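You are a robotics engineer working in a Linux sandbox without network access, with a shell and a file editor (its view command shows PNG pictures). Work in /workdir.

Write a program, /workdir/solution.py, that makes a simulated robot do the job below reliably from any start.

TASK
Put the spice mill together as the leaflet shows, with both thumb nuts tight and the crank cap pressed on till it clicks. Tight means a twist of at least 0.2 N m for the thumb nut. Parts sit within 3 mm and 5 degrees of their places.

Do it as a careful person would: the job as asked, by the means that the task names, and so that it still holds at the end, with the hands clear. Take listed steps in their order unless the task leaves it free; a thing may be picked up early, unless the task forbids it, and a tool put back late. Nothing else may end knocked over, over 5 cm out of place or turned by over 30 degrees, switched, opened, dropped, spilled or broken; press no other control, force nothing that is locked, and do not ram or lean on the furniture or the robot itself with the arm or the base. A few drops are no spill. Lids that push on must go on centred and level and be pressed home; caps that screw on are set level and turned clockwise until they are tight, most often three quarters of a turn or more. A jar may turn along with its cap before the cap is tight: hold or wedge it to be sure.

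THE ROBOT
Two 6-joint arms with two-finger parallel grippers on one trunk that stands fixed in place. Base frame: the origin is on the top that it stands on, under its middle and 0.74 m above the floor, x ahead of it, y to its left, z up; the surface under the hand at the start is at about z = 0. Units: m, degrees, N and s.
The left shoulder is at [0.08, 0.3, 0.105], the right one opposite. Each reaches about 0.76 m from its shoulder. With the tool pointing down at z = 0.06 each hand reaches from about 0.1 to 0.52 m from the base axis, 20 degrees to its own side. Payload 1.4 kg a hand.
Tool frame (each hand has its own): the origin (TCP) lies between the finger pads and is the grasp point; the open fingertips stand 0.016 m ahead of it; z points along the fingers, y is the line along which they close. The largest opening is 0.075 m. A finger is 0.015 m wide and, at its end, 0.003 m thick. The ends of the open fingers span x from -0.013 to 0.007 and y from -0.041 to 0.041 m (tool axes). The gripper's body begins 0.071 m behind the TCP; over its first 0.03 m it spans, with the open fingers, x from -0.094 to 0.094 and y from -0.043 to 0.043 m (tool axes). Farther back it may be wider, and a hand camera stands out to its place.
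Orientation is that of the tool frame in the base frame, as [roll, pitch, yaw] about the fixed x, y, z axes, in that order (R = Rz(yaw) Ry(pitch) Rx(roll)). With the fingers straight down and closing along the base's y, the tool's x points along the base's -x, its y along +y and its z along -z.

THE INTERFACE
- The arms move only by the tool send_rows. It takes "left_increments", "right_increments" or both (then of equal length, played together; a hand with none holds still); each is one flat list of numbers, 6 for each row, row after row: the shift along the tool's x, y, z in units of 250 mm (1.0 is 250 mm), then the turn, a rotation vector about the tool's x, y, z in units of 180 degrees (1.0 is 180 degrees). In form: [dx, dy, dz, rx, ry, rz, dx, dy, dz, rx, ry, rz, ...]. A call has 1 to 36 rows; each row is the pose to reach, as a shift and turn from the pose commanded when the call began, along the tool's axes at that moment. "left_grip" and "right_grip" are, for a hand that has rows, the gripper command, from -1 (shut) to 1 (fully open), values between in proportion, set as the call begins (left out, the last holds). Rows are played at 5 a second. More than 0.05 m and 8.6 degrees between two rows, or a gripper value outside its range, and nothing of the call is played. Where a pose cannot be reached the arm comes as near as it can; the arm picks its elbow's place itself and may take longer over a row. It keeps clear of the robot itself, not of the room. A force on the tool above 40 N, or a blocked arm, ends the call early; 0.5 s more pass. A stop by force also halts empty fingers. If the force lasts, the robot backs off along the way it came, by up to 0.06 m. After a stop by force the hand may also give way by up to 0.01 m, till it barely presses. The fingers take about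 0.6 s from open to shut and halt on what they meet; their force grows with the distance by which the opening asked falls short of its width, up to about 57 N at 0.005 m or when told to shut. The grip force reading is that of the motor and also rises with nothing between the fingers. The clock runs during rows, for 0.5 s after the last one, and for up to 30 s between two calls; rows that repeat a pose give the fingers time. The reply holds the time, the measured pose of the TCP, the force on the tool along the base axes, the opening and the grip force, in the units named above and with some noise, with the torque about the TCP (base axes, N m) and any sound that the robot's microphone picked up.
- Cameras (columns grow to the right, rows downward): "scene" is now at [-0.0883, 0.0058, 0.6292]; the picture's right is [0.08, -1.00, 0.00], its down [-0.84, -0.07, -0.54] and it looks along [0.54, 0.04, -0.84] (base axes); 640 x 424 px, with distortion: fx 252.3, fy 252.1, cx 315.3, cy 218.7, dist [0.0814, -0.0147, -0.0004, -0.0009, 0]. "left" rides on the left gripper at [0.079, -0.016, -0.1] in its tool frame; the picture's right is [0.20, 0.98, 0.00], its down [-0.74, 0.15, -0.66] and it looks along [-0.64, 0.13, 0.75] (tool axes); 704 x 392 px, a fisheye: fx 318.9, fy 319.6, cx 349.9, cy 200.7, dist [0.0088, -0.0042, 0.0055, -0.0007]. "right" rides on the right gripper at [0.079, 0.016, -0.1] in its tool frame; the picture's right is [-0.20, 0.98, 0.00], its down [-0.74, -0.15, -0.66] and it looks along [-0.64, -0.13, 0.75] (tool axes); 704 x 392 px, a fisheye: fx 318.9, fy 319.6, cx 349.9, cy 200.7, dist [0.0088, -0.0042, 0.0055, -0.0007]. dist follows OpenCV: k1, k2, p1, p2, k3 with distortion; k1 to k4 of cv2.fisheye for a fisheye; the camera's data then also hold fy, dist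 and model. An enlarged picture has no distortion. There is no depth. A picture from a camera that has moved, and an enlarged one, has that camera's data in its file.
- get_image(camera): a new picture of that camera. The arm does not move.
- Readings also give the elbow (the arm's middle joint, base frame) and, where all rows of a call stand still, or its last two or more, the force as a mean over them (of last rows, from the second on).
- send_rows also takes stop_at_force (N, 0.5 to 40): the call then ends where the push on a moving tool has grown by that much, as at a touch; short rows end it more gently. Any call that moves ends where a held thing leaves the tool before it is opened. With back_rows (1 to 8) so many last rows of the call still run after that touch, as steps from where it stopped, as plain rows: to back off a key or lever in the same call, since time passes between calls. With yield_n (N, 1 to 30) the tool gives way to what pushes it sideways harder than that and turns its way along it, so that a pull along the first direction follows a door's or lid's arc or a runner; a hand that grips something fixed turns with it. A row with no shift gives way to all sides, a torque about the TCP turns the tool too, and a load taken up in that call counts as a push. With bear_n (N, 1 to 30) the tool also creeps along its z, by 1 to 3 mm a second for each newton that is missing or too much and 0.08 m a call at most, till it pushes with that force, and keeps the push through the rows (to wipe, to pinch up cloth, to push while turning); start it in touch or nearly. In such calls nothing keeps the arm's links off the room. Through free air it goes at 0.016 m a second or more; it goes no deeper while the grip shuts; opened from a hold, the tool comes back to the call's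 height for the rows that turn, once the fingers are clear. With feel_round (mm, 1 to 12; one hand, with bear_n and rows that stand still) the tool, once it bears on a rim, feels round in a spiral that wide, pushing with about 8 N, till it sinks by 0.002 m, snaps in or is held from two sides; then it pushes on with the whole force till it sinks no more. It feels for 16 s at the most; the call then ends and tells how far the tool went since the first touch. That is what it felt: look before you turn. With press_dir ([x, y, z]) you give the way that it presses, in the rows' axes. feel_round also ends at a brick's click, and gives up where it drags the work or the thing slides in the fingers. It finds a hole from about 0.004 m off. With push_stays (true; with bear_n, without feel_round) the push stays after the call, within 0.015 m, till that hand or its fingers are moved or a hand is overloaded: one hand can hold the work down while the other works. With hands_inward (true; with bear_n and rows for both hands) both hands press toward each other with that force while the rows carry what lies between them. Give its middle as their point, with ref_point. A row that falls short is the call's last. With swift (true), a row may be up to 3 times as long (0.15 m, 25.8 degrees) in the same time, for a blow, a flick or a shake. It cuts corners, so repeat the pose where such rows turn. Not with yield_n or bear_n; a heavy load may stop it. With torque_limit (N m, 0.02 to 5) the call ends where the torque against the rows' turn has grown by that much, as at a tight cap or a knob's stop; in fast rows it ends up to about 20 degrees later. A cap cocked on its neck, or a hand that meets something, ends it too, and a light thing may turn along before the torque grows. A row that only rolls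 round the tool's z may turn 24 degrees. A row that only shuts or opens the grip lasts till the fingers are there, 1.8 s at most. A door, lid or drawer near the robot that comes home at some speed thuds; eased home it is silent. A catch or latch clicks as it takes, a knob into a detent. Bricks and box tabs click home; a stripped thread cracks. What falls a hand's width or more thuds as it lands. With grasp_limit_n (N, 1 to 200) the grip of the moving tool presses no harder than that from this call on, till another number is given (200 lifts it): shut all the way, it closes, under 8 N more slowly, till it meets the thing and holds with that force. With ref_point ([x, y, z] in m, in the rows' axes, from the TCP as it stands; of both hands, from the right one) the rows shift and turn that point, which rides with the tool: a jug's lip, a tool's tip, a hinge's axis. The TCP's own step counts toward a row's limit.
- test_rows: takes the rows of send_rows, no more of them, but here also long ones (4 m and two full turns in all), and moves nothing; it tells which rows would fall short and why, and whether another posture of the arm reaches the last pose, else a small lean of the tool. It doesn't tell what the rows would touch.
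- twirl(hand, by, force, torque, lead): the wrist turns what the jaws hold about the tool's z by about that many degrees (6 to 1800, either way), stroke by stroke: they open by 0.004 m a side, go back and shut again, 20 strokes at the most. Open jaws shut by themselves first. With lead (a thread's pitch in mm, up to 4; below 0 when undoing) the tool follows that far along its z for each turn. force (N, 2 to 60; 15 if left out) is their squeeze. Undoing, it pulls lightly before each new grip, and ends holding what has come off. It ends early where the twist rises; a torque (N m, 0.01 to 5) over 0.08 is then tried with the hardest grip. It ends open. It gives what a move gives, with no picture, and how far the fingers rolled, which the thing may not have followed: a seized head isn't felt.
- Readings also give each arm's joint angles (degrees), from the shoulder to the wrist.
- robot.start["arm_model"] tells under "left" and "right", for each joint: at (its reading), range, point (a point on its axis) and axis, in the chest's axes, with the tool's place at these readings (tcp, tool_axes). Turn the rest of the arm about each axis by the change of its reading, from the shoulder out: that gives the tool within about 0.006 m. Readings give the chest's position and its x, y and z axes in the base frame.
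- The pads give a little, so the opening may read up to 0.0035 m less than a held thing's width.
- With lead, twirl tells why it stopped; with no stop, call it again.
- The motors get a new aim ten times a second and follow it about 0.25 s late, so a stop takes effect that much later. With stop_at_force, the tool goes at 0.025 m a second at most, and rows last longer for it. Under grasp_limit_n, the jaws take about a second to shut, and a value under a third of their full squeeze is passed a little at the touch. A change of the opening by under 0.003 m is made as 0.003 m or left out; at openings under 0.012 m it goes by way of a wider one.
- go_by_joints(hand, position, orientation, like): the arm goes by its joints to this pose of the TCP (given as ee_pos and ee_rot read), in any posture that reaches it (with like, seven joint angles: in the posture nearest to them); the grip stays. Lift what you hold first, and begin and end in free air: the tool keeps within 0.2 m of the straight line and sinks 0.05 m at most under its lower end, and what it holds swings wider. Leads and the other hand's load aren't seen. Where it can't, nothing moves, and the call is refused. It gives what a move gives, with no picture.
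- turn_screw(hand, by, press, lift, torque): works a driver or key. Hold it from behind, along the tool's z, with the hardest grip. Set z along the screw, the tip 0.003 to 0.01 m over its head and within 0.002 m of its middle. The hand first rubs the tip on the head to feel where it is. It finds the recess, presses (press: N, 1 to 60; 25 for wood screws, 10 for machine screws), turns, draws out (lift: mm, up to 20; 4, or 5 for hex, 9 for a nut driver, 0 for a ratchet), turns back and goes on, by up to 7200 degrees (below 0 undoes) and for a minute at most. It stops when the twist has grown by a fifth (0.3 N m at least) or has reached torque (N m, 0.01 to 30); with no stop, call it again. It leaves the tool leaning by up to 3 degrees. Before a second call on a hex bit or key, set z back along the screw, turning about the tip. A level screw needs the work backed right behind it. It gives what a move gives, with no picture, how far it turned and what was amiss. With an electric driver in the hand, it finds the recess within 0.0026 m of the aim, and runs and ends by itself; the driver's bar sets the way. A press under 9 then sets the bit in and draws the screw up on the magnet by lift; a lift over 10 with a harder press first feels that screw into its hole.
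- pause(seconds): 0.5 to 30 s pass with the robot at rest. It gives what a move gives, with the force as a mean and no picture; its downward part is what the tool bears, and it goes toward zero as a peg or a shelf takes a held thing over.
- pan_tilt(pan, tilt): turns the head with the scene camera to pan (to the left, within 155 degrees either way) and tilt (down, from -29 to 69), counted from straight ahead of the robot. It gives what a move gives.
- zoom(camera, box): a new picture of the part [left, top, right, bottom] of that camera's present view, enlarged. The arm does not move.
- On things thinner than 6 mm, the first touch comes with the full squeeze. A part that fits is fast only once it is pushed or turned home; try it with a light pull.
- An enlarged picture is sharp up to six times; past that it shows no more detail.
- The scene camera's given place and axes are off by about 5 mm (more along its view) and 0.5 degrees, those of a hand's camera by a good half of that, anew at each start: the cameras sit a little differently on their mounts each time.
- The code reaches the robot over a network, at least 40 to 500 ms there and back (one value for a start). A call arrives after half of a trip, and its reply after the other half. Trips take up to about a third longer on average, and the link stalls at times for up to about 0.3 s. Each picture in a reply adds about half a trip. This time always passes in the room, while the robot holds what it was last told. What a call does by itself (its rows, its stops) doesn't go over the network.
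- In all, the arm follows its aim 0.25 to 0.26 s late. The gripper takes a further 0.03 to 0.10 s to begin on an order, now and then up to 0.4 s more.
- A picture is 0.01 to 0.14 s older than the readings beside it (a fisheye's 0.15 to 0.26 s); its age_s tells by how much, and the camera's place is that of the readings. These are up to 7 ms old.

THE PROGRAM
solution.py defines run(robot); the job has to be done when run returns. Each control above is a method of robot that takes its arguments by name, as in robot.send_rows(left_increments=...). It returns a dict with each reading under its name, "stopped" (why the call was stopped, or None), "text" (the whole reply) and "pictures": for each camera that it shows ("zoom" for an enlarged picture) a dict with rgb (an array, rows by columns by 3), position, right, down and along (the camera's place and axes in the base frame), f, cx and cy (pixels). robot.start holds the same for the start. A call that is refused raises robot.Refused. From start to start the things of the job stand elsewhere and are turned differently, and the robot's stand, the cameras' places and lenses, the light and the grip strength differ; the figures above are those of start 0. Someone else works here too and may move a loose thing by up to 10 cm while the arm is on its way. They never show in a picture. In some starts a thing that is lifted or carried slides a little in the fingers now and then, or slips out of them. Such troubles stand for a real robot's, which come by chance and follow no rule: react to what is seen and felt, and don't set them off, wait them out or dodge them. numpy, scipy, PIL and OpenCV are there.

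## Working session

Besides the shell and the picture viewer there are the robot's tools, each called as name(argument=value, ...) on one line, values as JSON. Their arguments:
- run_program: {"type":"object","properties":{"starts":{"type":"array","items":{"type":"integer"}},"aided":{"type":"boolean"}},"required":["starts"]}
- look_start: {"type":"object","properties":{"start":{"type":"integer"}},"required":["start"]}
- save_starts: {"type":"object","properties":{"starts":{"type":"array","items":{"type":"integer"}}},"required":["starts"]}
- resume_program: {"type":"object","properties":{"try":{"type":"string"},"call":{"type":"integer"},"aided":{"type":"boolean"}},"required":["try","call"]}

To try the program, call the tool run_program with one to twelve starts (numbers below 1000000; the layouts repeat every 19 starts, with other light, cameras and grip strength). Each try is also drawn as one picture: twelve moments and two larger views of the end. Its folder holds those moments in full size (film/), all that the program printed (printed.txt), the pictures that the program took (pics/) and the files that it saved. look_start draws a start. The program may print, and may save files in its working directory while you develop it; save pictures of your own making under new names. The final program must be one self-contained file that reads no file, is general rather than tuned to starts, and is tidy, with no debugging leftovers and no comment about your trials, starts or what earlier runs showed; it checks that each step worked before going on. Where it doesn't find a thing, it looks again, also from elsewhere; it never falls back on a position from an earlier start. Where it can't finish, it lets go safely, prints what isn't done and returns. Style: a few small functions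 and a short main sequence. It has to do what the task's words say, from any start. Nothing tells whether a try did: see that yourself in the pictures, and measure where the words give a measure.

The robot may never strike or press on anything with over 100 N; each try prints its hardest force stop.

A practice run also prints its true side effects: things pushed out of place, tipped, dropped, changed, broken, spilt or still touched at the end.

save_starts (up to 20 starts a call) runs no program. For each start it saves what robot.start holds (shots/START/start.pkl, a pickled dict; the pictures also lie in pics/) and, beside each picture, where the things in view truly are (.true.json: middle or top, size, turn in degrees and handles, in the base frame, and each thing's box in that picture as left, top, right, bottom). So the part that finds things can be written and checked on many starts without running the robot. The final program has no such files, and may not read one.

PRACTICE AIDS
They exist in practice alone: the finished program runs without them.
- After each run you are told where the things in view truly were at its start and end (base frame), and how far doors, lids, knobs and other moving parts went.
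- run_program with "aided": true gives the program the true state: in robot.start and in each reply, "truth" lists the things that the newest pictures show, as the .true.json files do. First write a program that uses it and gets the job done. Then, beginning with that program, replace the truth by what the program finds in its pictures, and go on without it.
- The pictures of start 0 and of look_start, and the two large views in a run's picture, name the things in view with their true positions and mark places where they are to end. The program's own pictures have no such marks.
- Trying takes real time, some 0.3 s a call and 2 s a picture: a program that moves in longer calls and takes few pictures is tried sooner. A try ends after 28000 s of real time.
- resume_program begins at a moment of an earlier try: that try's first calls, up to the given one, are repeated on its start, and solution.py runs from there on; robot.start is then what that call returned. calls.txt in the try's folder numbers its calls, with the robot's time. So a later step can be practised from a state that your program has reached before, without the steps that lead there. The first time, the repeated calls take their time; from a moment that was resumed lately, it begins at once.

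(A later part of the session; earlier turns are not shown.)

```bash
cd /workdir && cat src/a_head.py src/b_geo.py src/c_kin.py src/d_shape.py src/e_parts.py
```

```text
import dataclasses
import functools
import itertools
import math

import cv2
import numpy as np
from scipy.ndimage import grey_erosion, grey_opening
from scipy.optimize import least_squares
from scipy.spatial import ConvexHull
from scipy.spatial.transform import Rotation

MM = 0.001
ALL_ROUND = tuple(range(0, 360, 15))
inv, norm = np.linalg.inv, np.linalg.norm


class Trouble(Exception):
    """A step that did not work out."""


# ---------------------------------------------------------------- poses

def pose(p=(0, 0, 0), x=0.0, y=0.0, z=0.0):
    """A 4x4 pose from a position (m) and turns about the fixed x, y, z axes (degrees)."""
    (cx, cy, cz), (sx, sy, sz) = np.cos(np.radians([x, y, z])), np.sin(np.radians([x, y, z]))
    return np.array([[cz * cy, cz * sy * sx - sz * cx, cz * sy * cx + sz * sx, p[0]],
                     [sz * cy, sz * sy * sx + cz * cx, sz * sy * cx - cz * sx, p[1]],
                     [-sy, cy * sx, cy * cx, p[2]], [0, 0, 0, 1]])


def twist(v):
    """A pose from a shift and a rotation vector."""
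    T = pose(v[:3])
    T[:3, :3] = cv2.Rodrigues(np.array(v[3:], float))[0]
    return T


def untwist(T):
    return np.r_[T[:3, 3], Rotation.from_matrix(T[:3, :3]).as_rotvec()]


def apply(T, points):
    return np.asarray(points) @ T[:3, :3].T + T[:3, 3]


def heading(T):
    return np.degrees(np.arctan2(T[1, 0], T[0, 0]))


def lean(T):
    return np.degrees(np.arccos(np.clip(T[2, 2], -1, 1)))


def unit(v):
    return v / np.maximum(norm(v, axis=-1, keepdims=True), 1e-12)


# ---------------------------------------------------------------- arm kinematics (side: 1 left, -1 right)

WRIST_TO_TOOL = pose((-0.044, 0, -0.1663), y=180)
LOW, HIGH = np.array([-148, -88, 22, -88, 2, -118]), np.array([173, 118, 175, 88, 178, 118])


def arm_frames(side, q):
    """The frames of the upper arm, the forearm and the wrist."""
    upper = pose((0.06, 0.3 * side, 0.105), z=-side * q[0]) @ pose((0.02, 0, 0), y=q[1])
    fore = upper @ pose((0, 0, 0.264), y=q[2] - 90)
    return upper, fore, fore @ pose((0.245, 0, 0.06), y=q[3] - 90)


def forward(side, q):
    return arm_frames(side, q)[2] @ pose((0, 0, -0.074), x=side * (q[4] - 90)) @ pose(z=side * q[5]) @ WRIST_TO_TOOL


def limbs(side, q):
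    """Points inside the arm, which is about 45 mm thick round each of them."""
    upper, fore, wrist = arm_frames(side, q)
    return np.vstack([apply(upper, np.linspace((0, 0, 0.15), (0, 0, 0.264), 3)), apply(wrist, ((0, 0, -0.06), (0.05, 0, -0.06))),
                      apply(fore, np.linspace((0.03, 0, 0.05), (0.245, 0, 0.06), 6))])


def inverse(side, T):
    wrist = T @ inv(WRIST_TO_TOOL)
    x, y, z = wrist[:3, 3] - (0.06, 0.3 * side, 0.105)
    swing = np.arctan2(y, x)
    R = pose(z=-np.degrees(swing)) @ wrist
    pitch, tip, roll = np.arctan2(R[0, 2], R[2, 2]), np.arcsin(-R[1, 2]), np.arctan2(R[1, 0], R[1, 1])
    r, z = np.hypot(x, y) - 0.02 + 0.074 * np.sin(pitch), z + 0.074 * np.cos(pitch)
    d, upper, fore = np.hypot(r, z), 0.264, np.hypot(0.245, 0.06)
    shoulder = np.arctan2(r, z) - np.arccos(np.clip((upper ** 2 + d ** 2 - fore ** 2) / (2 * upper * d), -1, 1))
    elbow = np.arccos(np.clip((d ** 2 - upper ** 2 - fore ** 2) / (2 * upper * fore), -1, 1)) + np.arctan2(0.06, 0.245)
    return np.degrees([-side * swing, shoulder, elbow, np.pi + pitch - shoulder - elbow, np.pi / 2 + side * tip, side * roll])


def apart(A, B, point):
    """From pose A to pose B: the shift of a point that rides on them (mm) and the turn (degrees), in base axes."""
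    return np.r_[(apply(B, point) - apply(A, point)) / MM, np.degrees(untwist(B @ inv(A))[3:])]


def jacobian(side, q, point):
    return np.array([apart(forward(side, q), forward(side, q + 0.01 * d), point) for d in np.eye(6)]).T / 0.01


def hand_down(p, yaw=0.0, tilt=0.0):
    """A tool pose with the fingers pointing down, tilted towards the heading yaw."""
    return pose(p, z=yaw) @ pose(y=180 - tilt)


# ---------------------------------------------------------------- shapes (sizes in mm)

def box(xs, ys, zs):
    return np.array([(x, y, z) for x in xs for y in ys for z in zs]) * MM


def bevelled(xs, ys, zs, bevel):
    return np.vstack([box(*(np.array([xs, ys, zs]) + np.outer(1 - axis, (bevel, -bevel)))) for axis in np.eye(3)])


def lathe(*profile, at=(0, 0), sides=36):
    """Corners of a body of revolution (or a prism with few sides) from (radius, height) pairs."""
    a = np.arange(sides) * 2 * np.pi / sides
    return np.vstack([np.c_[at[0] + r * np.cos(a), at[1] + r * np.sin(a), z + 0 * a] for r, z in profile]) * MM


def rod(radius, low, high, at=(0, 0)):
    return lathe((radius, low), (radius, high), at=at)


def hexagon(flats, low, high):
    return lathe((flats / 3 ** 0.5, low), (flats / 3 ** 0.5, high), sides=6)


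def span(planes, points, rays, grow):
    """Where along the rays they enter and leave a convex body, grown by a margin."""
    slope = rays @ planes[:, :3].T
    t = (grow - planes[:, 3] - points @ planes[:, :3].T) / np.where(abs(slope) < 1e-12, 1e-12, slope)
    return np.where(slope < 0, t, -np.inf).max(1), np.where(slope < 0, np.inf, t).min(1)


def skin(corners, pitch):
    """Points all over a convex body, about a pitch (mm) apart."""
    points = []
    for a, b, c in corners[ConvexHull(corners).simplices]:
        n = int(max(norm(b - a), norm(c - a), norm(c - b)) / MM / pitch) + 1
        points += [a + (b - a) * i / n + (c - a) * j / n for i in range(n + 1) for j in range(n + 1 - i)]
    points = np.array(points)[np.argsort(-norm(points - corners.mean(0), axis=1))]
    return points[np.unique((points / MM / pitch).round(), axis=0, return_index=True)[1]]


class Shape:
    """Convex bodies with convex holes, and sample points along all their edges."""

    def __init__(self, bodies, holes=(), pitch=1.5, creases=True, rough=0.0):
        self.pieces, self.corners, self.rough = bodies, np.vstack(bodies), rough
        self.middle = (self.corners.min(0) + self.corners.max(0)) / 2
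        self.radius = norm(self.corners - self.middle, axis=1).max()
        self.bodies, self.holes, edges = [], [], []
        for k, corners in enumerate([*bodies, *holes]):
            hull, solid = ConvexHull(corners), k < len(bodies)
            (self.bodies if solid else self.holes).append(np.unique(hull.equations.round(7), axis=0))
            for face, slot in zip(*np.nonzero(hull.neighbors > np.arange(hull.nsimplex)[:, None])):
                n1, n2 = hull.equations[[face, hull.neighbors[face, slot]], :3]
                a, b = corners[np.delete(hull.simplices[face], slot)]
                sharp, count = creases and n1 @ n2 < 0.6, max(1, round(norm(b - a) / MM / pitch))
                if sharp or (solid and n1 @ n2 < 0.99999):
                    edges += [np.r_[a + (b - a) * (i + 0.5) / count, unit(b - a), n1, n2, sharp] for i in range(count)]
        self.edges = np.array(edges)

    def cloud(self):
        return np.vstack([skin(corners, 9) for corners in self.pieces])

    def hides(self, points, eye):
        """Which of the points (in the shape's frame) the shape hides from the eye."""
        rays, start, hidden = eye - points, np.zeros(len(points)), np.zeros(len(points), bool)
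        for planes in self.holes:
            enter, leave = span(planes, points, rays, 0.2 * MM)
            start = np.where((enter < 0) & (leave > start), leave, start)
        for planes in self.bodies:
            enter, leave = span(planes, points, rays, -0.1 * MM)
            hidden |= np.maximum(enter, start) < np.minimum(leave, 1)
        return hidden

    def outline(self, T, eye, others=()):
        """Points and directions (in the shape's frame) of the edges that the eye sees."""
        e, own_eye = self.edges, apply(inv(T), eye)
        rays = own_eye - e[:, :3]
        e = e[(e[:, 12] > 0) | ((rays * e[:, 6:9]).sum(1) * (rays * e[:, 9:12]).sum(1) < 0)]
        e = e[~self.hides(e[:, :3], own_eye)]
        for shape, S in others:
            e = e[~shape.hides(apply(inv(S) @ T, e[:, :3]), apply(inv(S), eye))]
        return e[:, :3], e[:, 3:6]


@functools.cache
def fingers(opening):
    """Both fingers in the tool frame, from cuts given as z, back, front, thickness and the pad's set-back."""
    cuts = [(15.5, -5.6, 6.5, 2.8, 0), (-11.1, -28.9, 6.7, 7.4, 0.7), (-30, -44.9, 7.6, 14.2, 2.5), (-58, -75, 12, 25, 2.5)]
    rings = [np.array([(back, set_back, z), (front, 0, z), (front, thick, z)]) + (0, opening / 2, 0)
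             for z, back, front, thick, set_back in cuts]
    return Shape([np.vstack(pair) * (MM, side * MM, MM) for side in (1, -1) for pair in zip(rings, rings[1:])], creases=False)


# ---------------------------------------------------------------- the things on the table

STUDS = [(50.9, -50.9), (-50.9, 50.9)]
MILL = Shape([box((-67.7, 67.7), (-67.7, 67.7), (9.7, 73.2)), box((-75.6, 75.6), (-75.6, 75.6), (0, 9.7)),
              box((-12.2, 12.2), (-97.5, 97.5), (0, 2)),
              *[lathe((2.9, 73.2), (2.9, 91.4), (2.1, 93), at=at, sides=16) for at in STUDS]],
             [hexagon(45.1, 60.4, 73.2), rod(5.3, 60.39, 60.4), box((-67.7, -67.69), (-35.2, 35.2), (52.9, 67.8)),
              box((-67.7, 20), (-29.5, 29.5), (9.7, 46.3))], pitch=2.5)
DRAWER = Shape([bevelled((3, 93.3), (-28.6, 28.6), (0, 33.3), 1.4), bevelled((-3, 3), (-32.6, 32.6), (0, 39.3), 1.3),
                apply(pose((-3 * MM, 0, 20.3 * MM), y=-90), lathe((4.9, 0), (8.85, 8), (8.85, 16.1), (5.6, 18.1)))],
               [box((6.4, 89.9), (-25.2, 25.2), (2.8, 33.3))], pitch=2)
RING = Shape([hexagon(44.05, 0, 25.3)], [rod(17.7, 25.29, 25.3)])
SPINDLE = Shape([lathe((12.4, 8), (7.2, 31.8)), rod(6, 31.8, 90), hexagon(8, 90, 100.8),
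                 lathe((3.3, 100.8), (3.3, 109), (2.3, 110))], pitch=1)
HOPPER = Shape([np.vstack([box((-83, 83), (-11.9, 11.9), (0, 2.9)), box((-5, 5), (-35.4, 35.4), (0, 2.9))]),
                lathe((29.9, 2.9), (33.9, 48.1)), rod(10.55, 47.6, 63.1)],
               [rod(3.9, 0, 2.9, (72.1, 0)), rod(3.9, 0, 2.9, (-72.1, 0)), rod(6.2, 63.09, 63.1)], pitch=2)
NUT = Shape([lathe((12.75, 4.8), (12.75, 16.3), (12, 17.6)), rod(7, 0, 4.8)], [rod(3.25, 17.59, 17.6)], pitch=1, rough=0.25)
RIBS, RIB_RINGS = 24, [(12.75, 11), (12.75, 14), (12.6, 16.3), (12.3, 17), (11.5, 17.6), (10.5, 17.6)]
CRANK = Shape([rod(9.97, 0, 10.95), box((0, 78.5), (-5.9, 5.9), (0.6, 4.3)),
               lathe((5.8, 4.3), (10.4, 13.7), (10.4, 27.6), (6, 32.7), at=(70, 0))],
              [apply(pose(z=30), hexagon(8.6, 10.94, 10.95))], pitch=1)
CAP = Shape([lathe((8.9, 0), (8.9, 12.8), (7.3, 16), (4, 17.8), (0.5, 18.5))], pitch=1)
PALM = Shape([box((-95, 21), (-60, 60), (-100, -71))], pitch=20)
BLOCK = Shape([box((-30, 30), (-30, 30), (0, 16))], pitch=2)
PANELS = [((-200, 200), (14, 285)), ((-200, 0), (14, 106)), ((-100, 100), (106, 285)), ((0, 200), (106, 196)), ((-200, 0), (196, 285))]
LEAFLET = Shape([apply(pose(y=32), box((0, 0.5), (-210, 210), (0, 313)))],
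                [apply(pose(y=32), box((-0.01, 0), *panel)) for panel in PANELS], pitch=5)
ROBOT = Shape([box((-50, 50), (-50, 50), (0, 65)), box((-35, 35), (-35, 35), (65, 125)), box((-50, 18), (-20, 20), (125, 300)),
               *[box(xs, (y - half, y + half), (0, z)) for y in (300, -300) for xs, half, z in (((15, 92), 105, 8), ((10, 118), 48, 150))]],
              pitch=50)
TIP = Shape(SPINDLE.pieces[2:], pitch=0.5)
TOP, WALL = box((-900, 900), (-900, 900), (-99, 0)), box((395, 500), (-900, 900), (0, 900))
MAST = box((-110, -10), (-25, 25), (300, 600))
SHOULDER, UPPER_ARM, LIMB = box((5, 124), (-54, 54), (0, 150)), box((-32, 32), (-32, 32), (0, 264)), box(*[(-50, 50)] * 3)
HAND, DRAWER_LANE = box((-95, 96), (-50, 50), (-260, 16)), box((-222, -75), (-64, 64), (0, 50))


@dataclasses.dataclass(eq=False)
class Grip:
    """A way to hold a part (mm, degrees)."""
    width: float                  # between the fingers
    tips: float                   # how low on the part the fingertips reach
    shift: float = 0              # along the part's x
    headings: tuple = ALL_ROUND   # of the hand on the part
    fits: bool = True             # good for fitting the part, not just for moving it

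    def tool(self, heading, tilt):
        """The tool's pose in the part's frame."""
        height = self.tips + 5 * math.cos(math.radians(tilt)) + 7 * math.sin(math.radians(tilt))
        return hand_down((self.shift * MM, 0, height * MM), heading, tilt) @ pose((1.5 * MM, 0, -10.5 * MM))

    def opened(self, by):
        return min(75, self.width + by)


@dataclasses.dataclass(eq=False)
class Thing:
    """Something on the table, with its pose. The other fields tell how a part is handled (mm, degrees)."""
    name: str
    shape: Shape
    turns: int = 1                # in how many turned positions it is the same
    warm: bool = True             # of wood or brass
    seat: np.ndarray = None       # its place in the mill's frame
    entry: tuple = (0, 0, 0)      # from the seat to where it is clear of the mill
    grips: list = ()
    swing: int = 0                # how far the hand must be free to turn at the seat
    T: np.ndarray = None
    fitted: bool = False


def new_parts():
    def seat(x, y, z, turn=0):
        return pose(np.array([x, y, z]) * MM, z=turn)
    drawer_grips = [Grip(65, 9, 0, (0, 180)), Grip(57, 9, 39, (0, 180)), Grip(57, 9, 80, (0, 180), False), Grip(3.4, 20, 91.6, (90, 270), False)]
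    crank_grips = [Grip(18, 2, -3, (30, 150, 210, 330)), Grip(21, 13, 70, fits=False)]
    return [Thing("drawer", DRAWER, 1, True, seat(-119, 0, 9.7), (-52, 0, 0), drawer_grips),
            Thing("ring burr", RING, 6, False, seat(0, 0, 60.2), (0, 0, 13), [Grip(44, 15.5, 0, ALL_ROUND[::4])]),
            Thing("spindle", SPINDLE, 24, False, seat(0, 0, 52), (0, 0, 34), [Grip(12, 66)]),
            Thing("hopper", HOPPER, 2, True, seat(0, 0, 73.2, -45), (0, 0, 90), [Grip(21, 50)]),
            *[Thing("thumb nut", NUT, 24, True, seat(*at, 76.6), (0, 0, 18), [Grip(26, 4.5)]) for at in STUDS],
            Thing("crank", CRANK, 1, False, seat(0, 0, 142.3, -90), (0, 0, 20), crank_grips, 60),
            Thing("crank cap", CAP, 24, True, seat(0, 0, 153.4), (0, 0, 9), [Grip(18, 2)])]


class Room:
    """Boxes round convex pieces that are given with their poses."""

    def __init__(self, pieces):
        self.frames = np.array([inv(T @ pose((c.min(0) + c.max(0)) / 2))[:3] for T, c in pieces], np.float32)
        self.halves = np.array([np.ptp(c, axis=0) / 2 for _, c in pieces], np.float32)

    def gap(self, T, points):
        """The least distance (mm) from the boxes to points given in the frame T; below 0 for points inside."""
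        frames = self.frames @ T.astype(np.float32)
        beyond = abs(frames[..., :3] @ points.T.astype(np.float32) + frames[..., 3:]) - self.halves[..., None]
        return float(np.sqrt((np.maximum(beyond, 0) ** 2).sum(1).min()) or beyond.max(1).min()) / MM

    def clearance(self, side, q, cloud):
        """The least distance (mm) from the boxes to an arm and to the points that ride on its tool."""
        return min(self.gap(forward(side, q), cloud), self.gap(np.eye(4), limbs(side, q)) - 45)


def solid(thing):
    """The pieces of a thing for a Room; the leaning leaflet as steps."""
    steps = [box((z * 0.62 - 8, 200), (-215, 215), (0, z + 22)) for z in range(0, 265, 22)]
    return [(thing.T, corners) for corners in (steps if thing.shape is LEAFLET else thing.shape.pieces)]


@functools.cache
def hand_cloud(side, opening):
    """Points on the fingers (but for their very tips), the gripper and the camera, in the tool frame."""
    reach, camera = max(opening / 2 + 25, 50), -16 * side
    blocks = [box((-95, 15), (-reach, reach), (-100, -58)), box((-85, 0), (-40, 40), (-200, -100)),
              box((15, 96), (camera - 20, camera + 20), (-130, -82))]
    tips = fingers(opening).cloud
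    return np.vstack([tips[tips[:, 2] < 12 * MM] - (0, 0, 4 * MM), *[skin(corners, 15) for corners in blocks]])
```

```bash
cd /workdir && cat src/f_view.py src/fa_survey.py src/g_arm.py
```

```text
# ---------------------------------------------------------------- seeing

def camera_pose(picture):
    T = pose(picture["position"])
    T[:3, :3] = Rotation.from_matrix(np.array([picture["right"], picture["down"], picture["along"]]).T).as_matrix()
    return T


class View:
    """A picture with its camera; finds the edges of shapes in it."""

    def __init__(self, picture, T, blinds=()):
        self.data, self.rgb, self.blinds, self.maps = picture, picture["rgb"], list(blinds), {}
        self.T, self.eye, self.f = T, T[:3, 3], picture["f"]
        self.size = np.array(self.rgb.shape[1::-1])
        tone = np.log(cv2.GaussianBlur(self.rgb.astype(np.float32), (0, 0), 1.0) + 20)
        tone += 0.7 * (tone - tone.mean(2, keepdims=True))
        self.slopes = [cv2.Sobel(tone, -1, dx, 1 - dx, scale=1 / 8) for dx in (1, 0)]
        self.faint = max(0.012, 3 * np.median(norm(self.slopes[0][::4, ::4], axis=2)))

    def pixels(self, points):
        c, k = apply(inv(self.T), points), self.data.get("dist")
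        flat = c[..., :2] / np.maximum(c[..., 2:], 1e-4)
        r = norm(flat, axis=-1, keepdims=True) + 1e-9
        if self.data.get("model") == "fisheye":
            flat *= np.arctan(r) / r * np.polyval([*k[3::-1], 1], np.arctan(r) ** 2)
        elif k is not None:
            flat *= np.polyval([k[4], k[1], k[0], 1], np.minimum(r, 2) ** 2)
        return flat * [self.f, self.data.get("fy", self.f)] + [self.data["cx"], self.data["cy"]]

    def inside(self, uv, border=3):
        return ((uv > border) & (uv < self.size - border)).all(-1)

    def box_round(self, point, radius, border=0):
        """A square of the picture that holds a ball, for an enlarged picture."""
        half = np.clip(self.f * radius / norm(point - self.eye), self.size[0] / 12, self.size[1] / 2 - 1)
        u, v = np.clip(self.pixels(point), half + np.array([border, 0]), self.size - half - (border, 0))
        return [int(x) for x in (u - half, v - half, u + half, v + half)]

    def edges(self, shape, T, others=(), most=500):
        """The shape's edge points that show in the picture, their pixels and their normals there."""
        points, along = shape.outline(T, self.eye, [*self.blinds, *others])
        uv = self.pixels(apply(T, points))
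        normal = unit(self.pixels(apply(T, points + along * 1e-4)) - uv)[:, ::-1] * (1, -1)
        keep = np.flatnonzero(self.inside(uv))
        keep = keep[np.linspace(0, len(keep), min(most, len(keep)), endpoint=False).astype(int)]
        return points[keep], uv[keep], normal[keep]

    def contrast(self, uv, normal):
        """How steeply the colour changes across edges with these normals at these pixels."""
        gx, gy = (cv2.remap(g, uv.astype(np.float32), None, cv2.INTER_LINEAR) for g in self.slopes)
        nx, ny = normal[:, 0, None, None], normal[:, 1, None, None]
        return np.maximum(norm(gx * nx + gy * ny, axis=2) - 0.7 * norm(gy * nx - gx * ny, axis=2), 0)

    def match(self, uv, normal, blur):
        """For each edge point, the offset to the likeliest picture edge near it and the trust in that."""
        offsets = np.arange(-int(3 * blur + 2), int(3 * blur + 3))
        line = uv[:, None] + offsets[:, None] * normal[:, None]
        g = sum(self.contrast(line + s * normal[:, None, ::-1] * (1, -1), normal) for s in (-1.5, 0, 1.5)) / 3
        before, g, after = g[:, :-2], g[:, 1:-1], g[:, 2:]
        place = offsets[1:-1] + np.clip(0.5 * (before - after) / (before + after - 2 * g - 1e-9), -0.5, 0.5)
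        trust = ((g > before) & (g >= after)) * g ** 2 / (g ** 2 + self.faint ** 2) * np.exp(-0.5 * (place / blur) ** 2)
        rows, best = np.arange(len(uv)), (trust * np.sqrt(g)).argmax(1)
        return place[rows, best], trust[rows, best]

    def windows(self, step, n):
        """Coarse maps of the edges in eight directions, as windows of n cells to each side."""
        if step not in self.maps:
            across = [norm(self.slopes[0] * math.cos(a) + self.slopes[1] * math.sin(a), axis=2) for a in np.arange(8) * np.pi / 8]
            clean = [cv2.dilate(np.maximum(across[k] - 0.7 * across[k - 4], 0), np.ones((step | 1, step | 1))) for k in range(8)]
            self.maps[step] = np.array([cv2.GaussianBlur((g / (g + 2 * self.faint))[::step, ::step], (0, 0), 0.8) for g in clean])
        padded = np.pad(self.maps[step], ((0, 0), (n, n + 1), (n, n + 1)))
        return np.lib.stride_tricks.sliding_window_view(padded, (2 * n + 1, 2 * n + 1), (1, 2))

    def search(self, shape, poses, reach, others=(), level=False):
        """Slides each pose by up to reach (mm) across the picture to where it fits best; gives them best first."""
        scale = self.f * MM / norm(apply(poses[0], shape.middle) - self.eye)
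        step = max(1, int(np.ceil(reach * scale / 24)), int(0.6 * scale))
        n, found = int(reach * scale / step) + 1, []
        windows = self.windows(step, n)
        for T in poses:
            points, uv, normal = self.edges(shape, T, others, most=200)
            bins = np.round(np.arctan2(normal[:, 1], normal[:, 0]) * 8 / np.pi).astype(int) % 8
            u, v = np.round(uv / step).astype(int).T
            scores = windows[bins, v, u].sum(0) / max(len(uv), 20)
            middle = apply(T, points.mean(0) if len(points) else shape.middle)
            goal = self.pixels(middle) + (np.array(np.unravel_index(scores.argmax(), scores.shape))[::-1] - n) * step
            ways = np.eye(3)[:2] if level else np.linalg.svd([middle - self.eye])[2][1:]
            for _ in range(2):
                here = self.pixels(middle)
                move = np.linalg.lstsq((self.pixels(middle + MM * ways) - here).T / MM, goal - here, rcond=None)[0] @ ways
                middle, T = middle + move, pose(move) @ T
            found.append((scores.max(), T))
        return [T for _, T in sorted(found, key=lambda pair: -pair[0])]

    def fit(self, shape, T, prior, doubt, frame, others=(), slack=2.0):
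        """The pose near T that lays the shape's edges on the picture's, and the share of them that agree.

        doubt tells how far the prior pose may be off along (mm) and about (degrees) the axes of the frame."""
        stiffness = 1 / (np.array(doubt) * UNITS + 1e-7)
        scale = MM * self.f / norm(apply(T, shape.middle) - self.eye)
        last = max(1.5, shape.rough * scale)
        for blur in np.r_[np.geomspace(max(2.0, slack * scale), last, 6), last, last]:
            points, uv, normal = self.edges(shape, T, others)
            if len(points) < 12:
                return T, 0.0
            offset, trust = self.match(uv, normal, blur)
            local = apply(inv(frame) @ T, points)
            rates = np.array([((self.pixels(apply(frame @ twist(d * 1e-5), local)) - uv) * normal).sum(1) for d in np.eye(6)]).T / 1e-5
            step, drift = np.zeros(6), untwist(inv(frame) @ T @ inv(prior) @ frame)
            for _ in range(4):
                weight = np.sqrt(trust / (1 + (2 * (offset - rates @ step) / blur) ** 2) * min(1, 60 / len(uv))) / (0.5 * blur)
                step = np.linalg.lstsq(np.vstack([rates * weight[:, None], np.diag(stiffness)]),
                                       np.r_[offset * weight, -drift * stiffness], rcond=None)[0]
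            T = frame @ twist(step) @ inv(frame) @ T
        return T, trust.mean()

    def locate(self, shape, prior, doubt, frame=None, others=(), guesses=12, fits=3):
        """Like fit, but from the best of several guesses within the doubt."""
        frame = prior if frame is None else frame
        spread = np.array(doubt) * UNITS
        poses = [frame @ twist(d * spread) @ inv(frame) @ prior for d in SCATTER[:guesses]]
        reach = 2 * max(doubt[:3]) + 2
        starts = self.search(shape, poses, reach, others, level=doubt[2] == 0)[:fits] + [prior]
        slack = min(3.0, 0.06 * shape.radius / MM + 0.3)
        results = [self.fit(shape, T, prior, doubt, frame, others, slack) for T in starts]
        return max(results, key=lambda result: result[1])


UNITS = np.repeat([MM, np.pi / 180], 3)
SCATTER = np.vstack([np.zeros(6), np.random.default_rng(0).uniform(-1.2, 1.2, (99, 6))])


# ---------------------------------------------------------------- telling things from the table

CELL = 2 * MM
TABLE = np.stack([*np.mgrid[0:360, -310:310] * CELL, np.zeros((360, 620))], -1)


def cover(shape, T, eye, margin=0):
    """The cells of the table that a shape hides from the eye, and a margin of cells round them."""
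    mask = np.zeros(TABLE.shape[:2], np.uint8)
    for corners in shape.pieces:
        rays = apply(T, corners) - eye
        cells = (eye - TABLE[0, 0] + rays * eye[2] / np.maximum(-rays[:, 2:], 0.02))[:, 1::-1] / CELL
        cv2.fillConvexPoly(mask, cv2.convexHull(cells.round().astype(np.int32)), 1)
    return cv2.dilate(mask, np.ones((2 * margin + 1,) * 2)) > 0


def open_table(view, known):
    """The cells of the table that show in the view beside the known shapes."""
    cells = view.inside(view.pixels(TABLE)) & (unit(TABLE - view.eye) @ view.T[:3, 2] > 0.5)
    for shape, T in (*known, *view.blinds):
        cells &= ~cover(shape, T, view.eye, 3)
    return cells


def tints(view, cells):
    """Which of these cells look warm (wood, brass) and which dark (steel) against the bare table."""
    tone = np.log(cv2.remap(view.rgb, view.pixels(TABLE).astype(np.float32), None, cv2.INTER_LINEAR) + 8.0)
    tone -= np.median(tone[cells], axis=0)
    light = np.where(cells, tone.mean(2), 0).astype(np.float32)
    light -= cv2.morphologyEx(light, cv2.MORPH_CLOSE, np.ones((41, 41)))
    return cells & (tone[..., 0] - tone[..., 2] > 0.4), cells & (light < -0.5)


def largest_patch(mask):
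    count, labels, stats, _ = cv2.connectedComponentsWithStats(cv2.morphologyEx(mask.astype(np.uint8), cv2.MORPH_OPEN, np.ones((3, 3))))
    return labels == 1 + stats[1:, 4].argmax() if count > 1 and stats[1:, 4].max() >= 16 else None


def best_stand(view, shape, poses, reach, others=(), doubt=(5, 5, 0, 0, 0, 5)):
    """The pose on the table, within reach (mm) of one of these, in which a shape fits best, and how well it does."""
    starts = view.search(shape, poses, reach, others, level=True)[:5]
    return max((view.fit(shape, T, T, doubt, T @ pose(shape.middle), others) for T in starts), key=lambda found: found[1])


def recognise(view, things, patch, known, cells, warm, dark):
    """Which of the things makes a patch on the table, and its pose."""
    spot, found = TABLE[patch].mean(0), [(0, None, None)]
    for thing in things:
        shape, turns = thing.shape, np.arange(0, 360 / thing.turns, 7.5 if thing.turns < 6 else 15)
        middle = spot + (view.eye - spot) * shape.middle[2] / view.eye[2]
        poses = [pose(middle * (1, 1, 0), z=turn) @ pose(shape.middle * (-1, -1, 0)) for turn in turns]
        if not 0.3 < cover(shape, poses[0], view.eye).sum() / patch.sum() < 7:
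            continue
        T, share = best_stand(view, shape, poses, 0.6 * shape.radius / MM + 10, known)
        covered = cover(shape, T, view.eye)
        shown, filled = (covered & cells).sum(), (covered & (warm if thing.warm else warm | dark)).sum()
        if DEBUG > 1: print(f'     {thing.name} share {share:.2f} shown {shown / covered.sum():.2f} filled {filled / max(shown, 1):.2f} of patch {(covered & patch).sum() / patch.sum():.2f}')
        explained = (covered & patch).sum() / patch.sum()
        if share > 0.55 and shown > min(400, (1.1 - share) * covered.sum()) and filled > 0.45 * shown and explained > 0.35:
            found.append((share ** 3 * explained ** 0.5, thing, T))
    return max(found, key=lambda option: option[0])[1:]


# ---------------------------------------------------------------- an arm

class Arm:
    """An arm with its fingers and camera. Poses and joint angles are the true ones, as far as they are known."""

    def __init__(self, robot, name):
        self.robot, self.name, self.side = robot, name, 1 if name == "left" else -1
        self.usual_offset, self.offset, self.slack, self.motors = np.zeros((4, 6))
        self.part, self.hold, self.width = None, None, 0
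        self.resting, self.sounds, self.mishaps = False, "", []
        self.lag = np.array([[-0.4, -1.65, -1.15, -1.3, -1.0, -0.95], [0.4, 1.3, 0.9, 1.2, 1.0, 1.0]])
        self.read(robot.start)
        self.sent, self.sure = self.reading, False
        self.mount = self.given_mount = inv(self.reading) @ camera_pose(robot.start["pictures"][name])
        self.lens = View(robot.start["pictures"][name], self.mount)

    def read(self, reply):
        if DEBUG: self.reply = reply
        self.sounds += reply.get("heard") or ""
        self.reading = pose(reply[self.name + "_ee_pos"], *reply[self.name + "_ee_rot"])
        self.opening = reply[self.name + "_grip_width"] / MM
        self.force, self.torque = np.array(reply[self.name + "_wrist_force"]), np.array(reply[self.name + "_wrist_torque"])
        motors = np.delete(reply[self.name + "_joint angles"], 2)
        self.slack, self.motors = np.clip(self.slack - (motors - self.motors), -BACKLASH, BACKLASH), motors
        self.stopped = reply.get("stopped") or next((key for key in reply if "out of reach" in key), None)
        if self.stopped:
            self.sent, self.sure = self.reading, False

    @property
    def q(self):
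        return inverse(self.side, self.reading) + self.offset + self.slack

    @property
    def T(self):
        return forward(self.side, self.q)

    @property
    def aim(self):
        return inverse(self.side, self.sent) + self.offset

    def jump(self, q):
        """Goes by the robot's own joint move, after which the commanded pose is known for sure."""
        T = forward(self.side, q - self.offset)
        reply = self.robot.go_by_joints(hand=self.name, position=T[:3, 3].tolist(), like=np.insert(q, 2, 0).tolist(),
                                        orientation=Rotation.from_matrix(T[:3, :3]).as_euler("xyz", degrees=True).tolist())
        self.sent, self.sure = T, True
        self.read(reply)

    def play(self, aims, opening=None, **options):
        """Leads the joints through these aims, in rows as long as allowed."""
        last, rows, pace = self.aim - self.offset, [], 2.8 if options.get("swift") else 1
        for aim in np.clip(np.array(aims) - self.offset, LOW + 0.5, HIGH - 0.5):
            fifths = [forward(self.side, q) for q in np.linspace(last, aim, 6)]
            rates = np.array([apart(a, b, (0, 0, 0)) for a, b in zip(fifths, fifths[1:])]) * 5
            count = int(max(norm(rates[:, :3], axis=1).max() / 40, norm(rates[:, 3:], axis=1).max() / 8, abs(aim - last).max() / 9) / pace) + 1
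            rows += [forward(self.side, q) for q in np.linspace(last, aim, count + 1)[1:]]
            last = aim
        if opening is not None:
            options[self.name + "_grip"] = float(np.clip(opening / 37.5 - 1, -1, 1))
        for k in range(0, len(rows), 36):
            steps = [untwist(inv(self.sent) @ T) / np.repeat([0.25, np.pi], 3) for T in rows[k:k + 36]]
            reply = self.robot.send_rows(**{self.name + "_increments": np.ravel(steps).tolist()}, **options)
            self.sent = rows[k:k + 36][-1]
            if DEBUG: before = self.motors
            self.read(reply)
            if DEBUG: laglog(self, before, aims)
            if self.stopped:
                raise Trouble(f"the {self.name} arm was stopped ({self.stopped})")

    def lead(self, change):
        """How far ahead of the joints to aim so that they make this change against their friction."""
        way = np.clip(change / 0.15, -1, 1)
        return self.lag.mean(0) + way * ((self.lag[1] - self.lag[0]) / 2 + BACKLASH) - (1 - abs(way)) * self.slack

    def travel(self, waypoints, **options):
        """Moves through joint waypoints, pausing at each so that no corner is cut."""
        points = [self.q, *waypoints]
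        aims = [b + self.lead(b - a) for a, b in zip(points, points[1:]) if abs(b - a).max() > 0.1 for _ in range(2)]
        self.play(aims or [self.aim], **options)

    def adapt(self, before, way):
        """Learns by how much the joints that have just moved stay behind their aims."""
        for j in np.flatnonzero((self.motors - before) * way > 0.15):
            row = int(way[j] > 0)
            self.lag[row, j] += 0.4 * (self.aim[j] - self.offset[j] - self.motors[j] - self.lag[row, j])

    def follow(self, poses, **options):
        """Moves the tool through these poses, one a row."""
        path, before = np.array([inverse(self.side, T) for T in (self.T, *poses)]), self.motors
        leads = self.lead(np.diff(path, axis=0))
        self.play([path[0] + 0.7 * leads[0], *(path[1:] + leads), *[path[-1] + leads[-1]] * 2], **options)
        if norm(self.T[:3, 3] - poses[-1][:3, 3]) < min(5 * MM, 0.4 * norm((poses[-1] - forward(self.side, path[0]))[:3, 3])):
            self.adapt(before, np.sign(path[-1] - path[-2]) * (abs(path[-1] - path[-2]) > 0.15))

    def glide(self, T, step=8, **options):
        """Moves the tool along a straight line, by about step mm a row."""
        change = untwist(inv(self.T) @ T)
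        count = int(max(norm(change[:3]) / MM, 2 * np.degrees(norm(change[3:]))) / step) + 1
        self.follow([self.T @ twist(change * (k + 1) / count) for k in range(count)], **options)

    def best_nudge(self, T, point, within):
        """The change of as few joints as will do to bring the tool to a pose."""
        error, rates = apart(self.T, T, point) / within, jacobian(self.side, self.q, point) / np.array(within)[:, None]
        changes = [np.linalg.solve(used.T @ used + 0.1 * np.eye(6), used.T @ error) for used in rates * SUBSETS[:, None]]
        return min(changes, key=lambda d: ((error - rates @ d) ** 2).sum() + ((rates * (d != 0) * JITTER) ** 2).sum())

    def settle(self, T, point=(0, 0, 0), within=(1, 1, 1, 1, 1, 1), tries=6):
        """Nudges the joints until a point of the tool is at its place within so many mm and degrees."""
        extra = np.zeros(6)
        for _ in range(tries):
            if (abs(apart(self.T, T, point)) < within).all():
                break
            change, before = self.best_nudge(T, point, within), self.motors
            if DEBUG > 1: print('   settle', apart(self.T, T, point), 'want', change, end=' ')
            way = np.sign(change)
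            aim = self.q + change + self.lead(way) + way * extra
            self.play([(self.aim + aim) / 2, aim, aim])
            extra = np.where((self.motors - before) * way > 0.15, 0, extra + 0.15 * abs(way))
            self.adapt(before, way)
            if DEBUG > 1: print('got', self.motors - before)

    def dip(self, depth, point):
        """Lowers a point of the tool (mm) by the shoulder alone, which keeps it to a known line."""
        way = np.sign(depth) * np.eye(6)[1]
        goal = self.q[1] - depth / jacobian(self.side, self.q, point)[2, 1]
        for extra in (0, 0.3, 0.6, 0.9):
            change = (goal - self.q[1]) * abs(way)
            if change @ way < 0.15:
                break
            aim = self.q + change + self.lead(way) + extra * way
            self.play([(self.aim + aim) / 2, aim, aim])

    def press(self, force, point, shake=0.0):
        """Pushes a point of the tool with a force (N), shaking the joints loose by so many degrees if asked."""
        torques = np.degrees(jacobian(self.side, self.q, point)[:3].T * MM) @ force
        aim = self.q + self.lag.mean(0) + torques / STIFFNESS
        swing = np.sign(shake) * (self.lag[1] - self.lag[0]) / 2 + shake * np.array([0.3, 0, 0, 1, 1, 2])
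        shakes = [aim + swing * np.cos(phase + np.array([0, 0, 0, 1.6, 0, 0.8])) * (1, 0, 0, 1, 1, 1) for phase in np.arange(16) * np.pi / 4]
        self.play([(self.aim + aim) / 2, aim, *(shakes if shake else [aim] * 2), aim])

    def grip(self, opening, **options):
        self.play([self.aim] * 2, opening=opening, **options)

    def holds(self):
        return self.part is not None and abs(self.opening - self.width + 1.5) < min(5, 0.45 * self.width)

    def cloud(self):
        points = hand_cloud(self.side, int(np.ceil(self.opening / 5)) * 5)
        return np.vstack([points, apply(self.hold, self.part.shape.cloud)]) if self.part else points

    def look(self, at=None, radius=0.0):
        """A picture from the hand; enlarged round a place, if one is given."""
        if at is None:
            picture = self.robot.get_image(camera=self.name)["pictures"][self.name]
        else:
            square = self.lens.box_round(apply(inv(self.T), at), radius, border=90)
            picture = self.robot.zoom(camera=self.name, box=square)["pictures"]["zoom"]
        self.reading = camera_pose(picture) @ inv(self.given_mount)
        return View(picture, self.T @ self.mount, [(fingers(round(self.opening)), self.T), (PALM, self.T)])

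    def wake(self):
        """Lifts the hand out of the scene camera's way and checks its own camera."""
        self.play([[self.q[0], 0, 88, 75, 90, 0]], opening=75)
        self.travel([REST])
        self.jump(REST)
        self.align_camera()
        self.resting = True

    def align_camera(self):
        """Finds the camera's true place on the hand from where it sees the fingertips."""
        view, tips = self.look(self.T[:3, 3], 0.052), fingers(round(self.opening, 1))
        view.blinds = []
        T, share = view.locate(tips, self.T, (3, 3, 3, 0.1, 0.1, 0.4))
        if DEBUG: print('mount', self.name, untwist(inv(self.T) @ T) / UNITS, round(share, 2))
        self.mount = inv(T) @ self.T @ self.mount
        self.lens.T, self.lens.eye = self.mount, self.mount[:3, 3]

    def learn(self, seen, known):
        """Corrects the joint angles from a thing that was seen at one pose and is known to be at another."""
        self.offset = self.offset + inverse(self.side, known @ inv(seen) @ self.T) - self.q


JITTER = np.array([0.1, 0.2, 0.25, 0.18, 0.1, 0.1])
BACKLASH = np.array([0.17, 0, 0, 0, 0.15, 0.12])
SUBSETS = np.array(list(itertools.product((0, 1), repeat=6)))[1:]
STIFFNESS = np.radians([80, 80, 80, 10, 10, 10])
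REST = np.array([5, -25, 75, 60, 90, 0.0])
```

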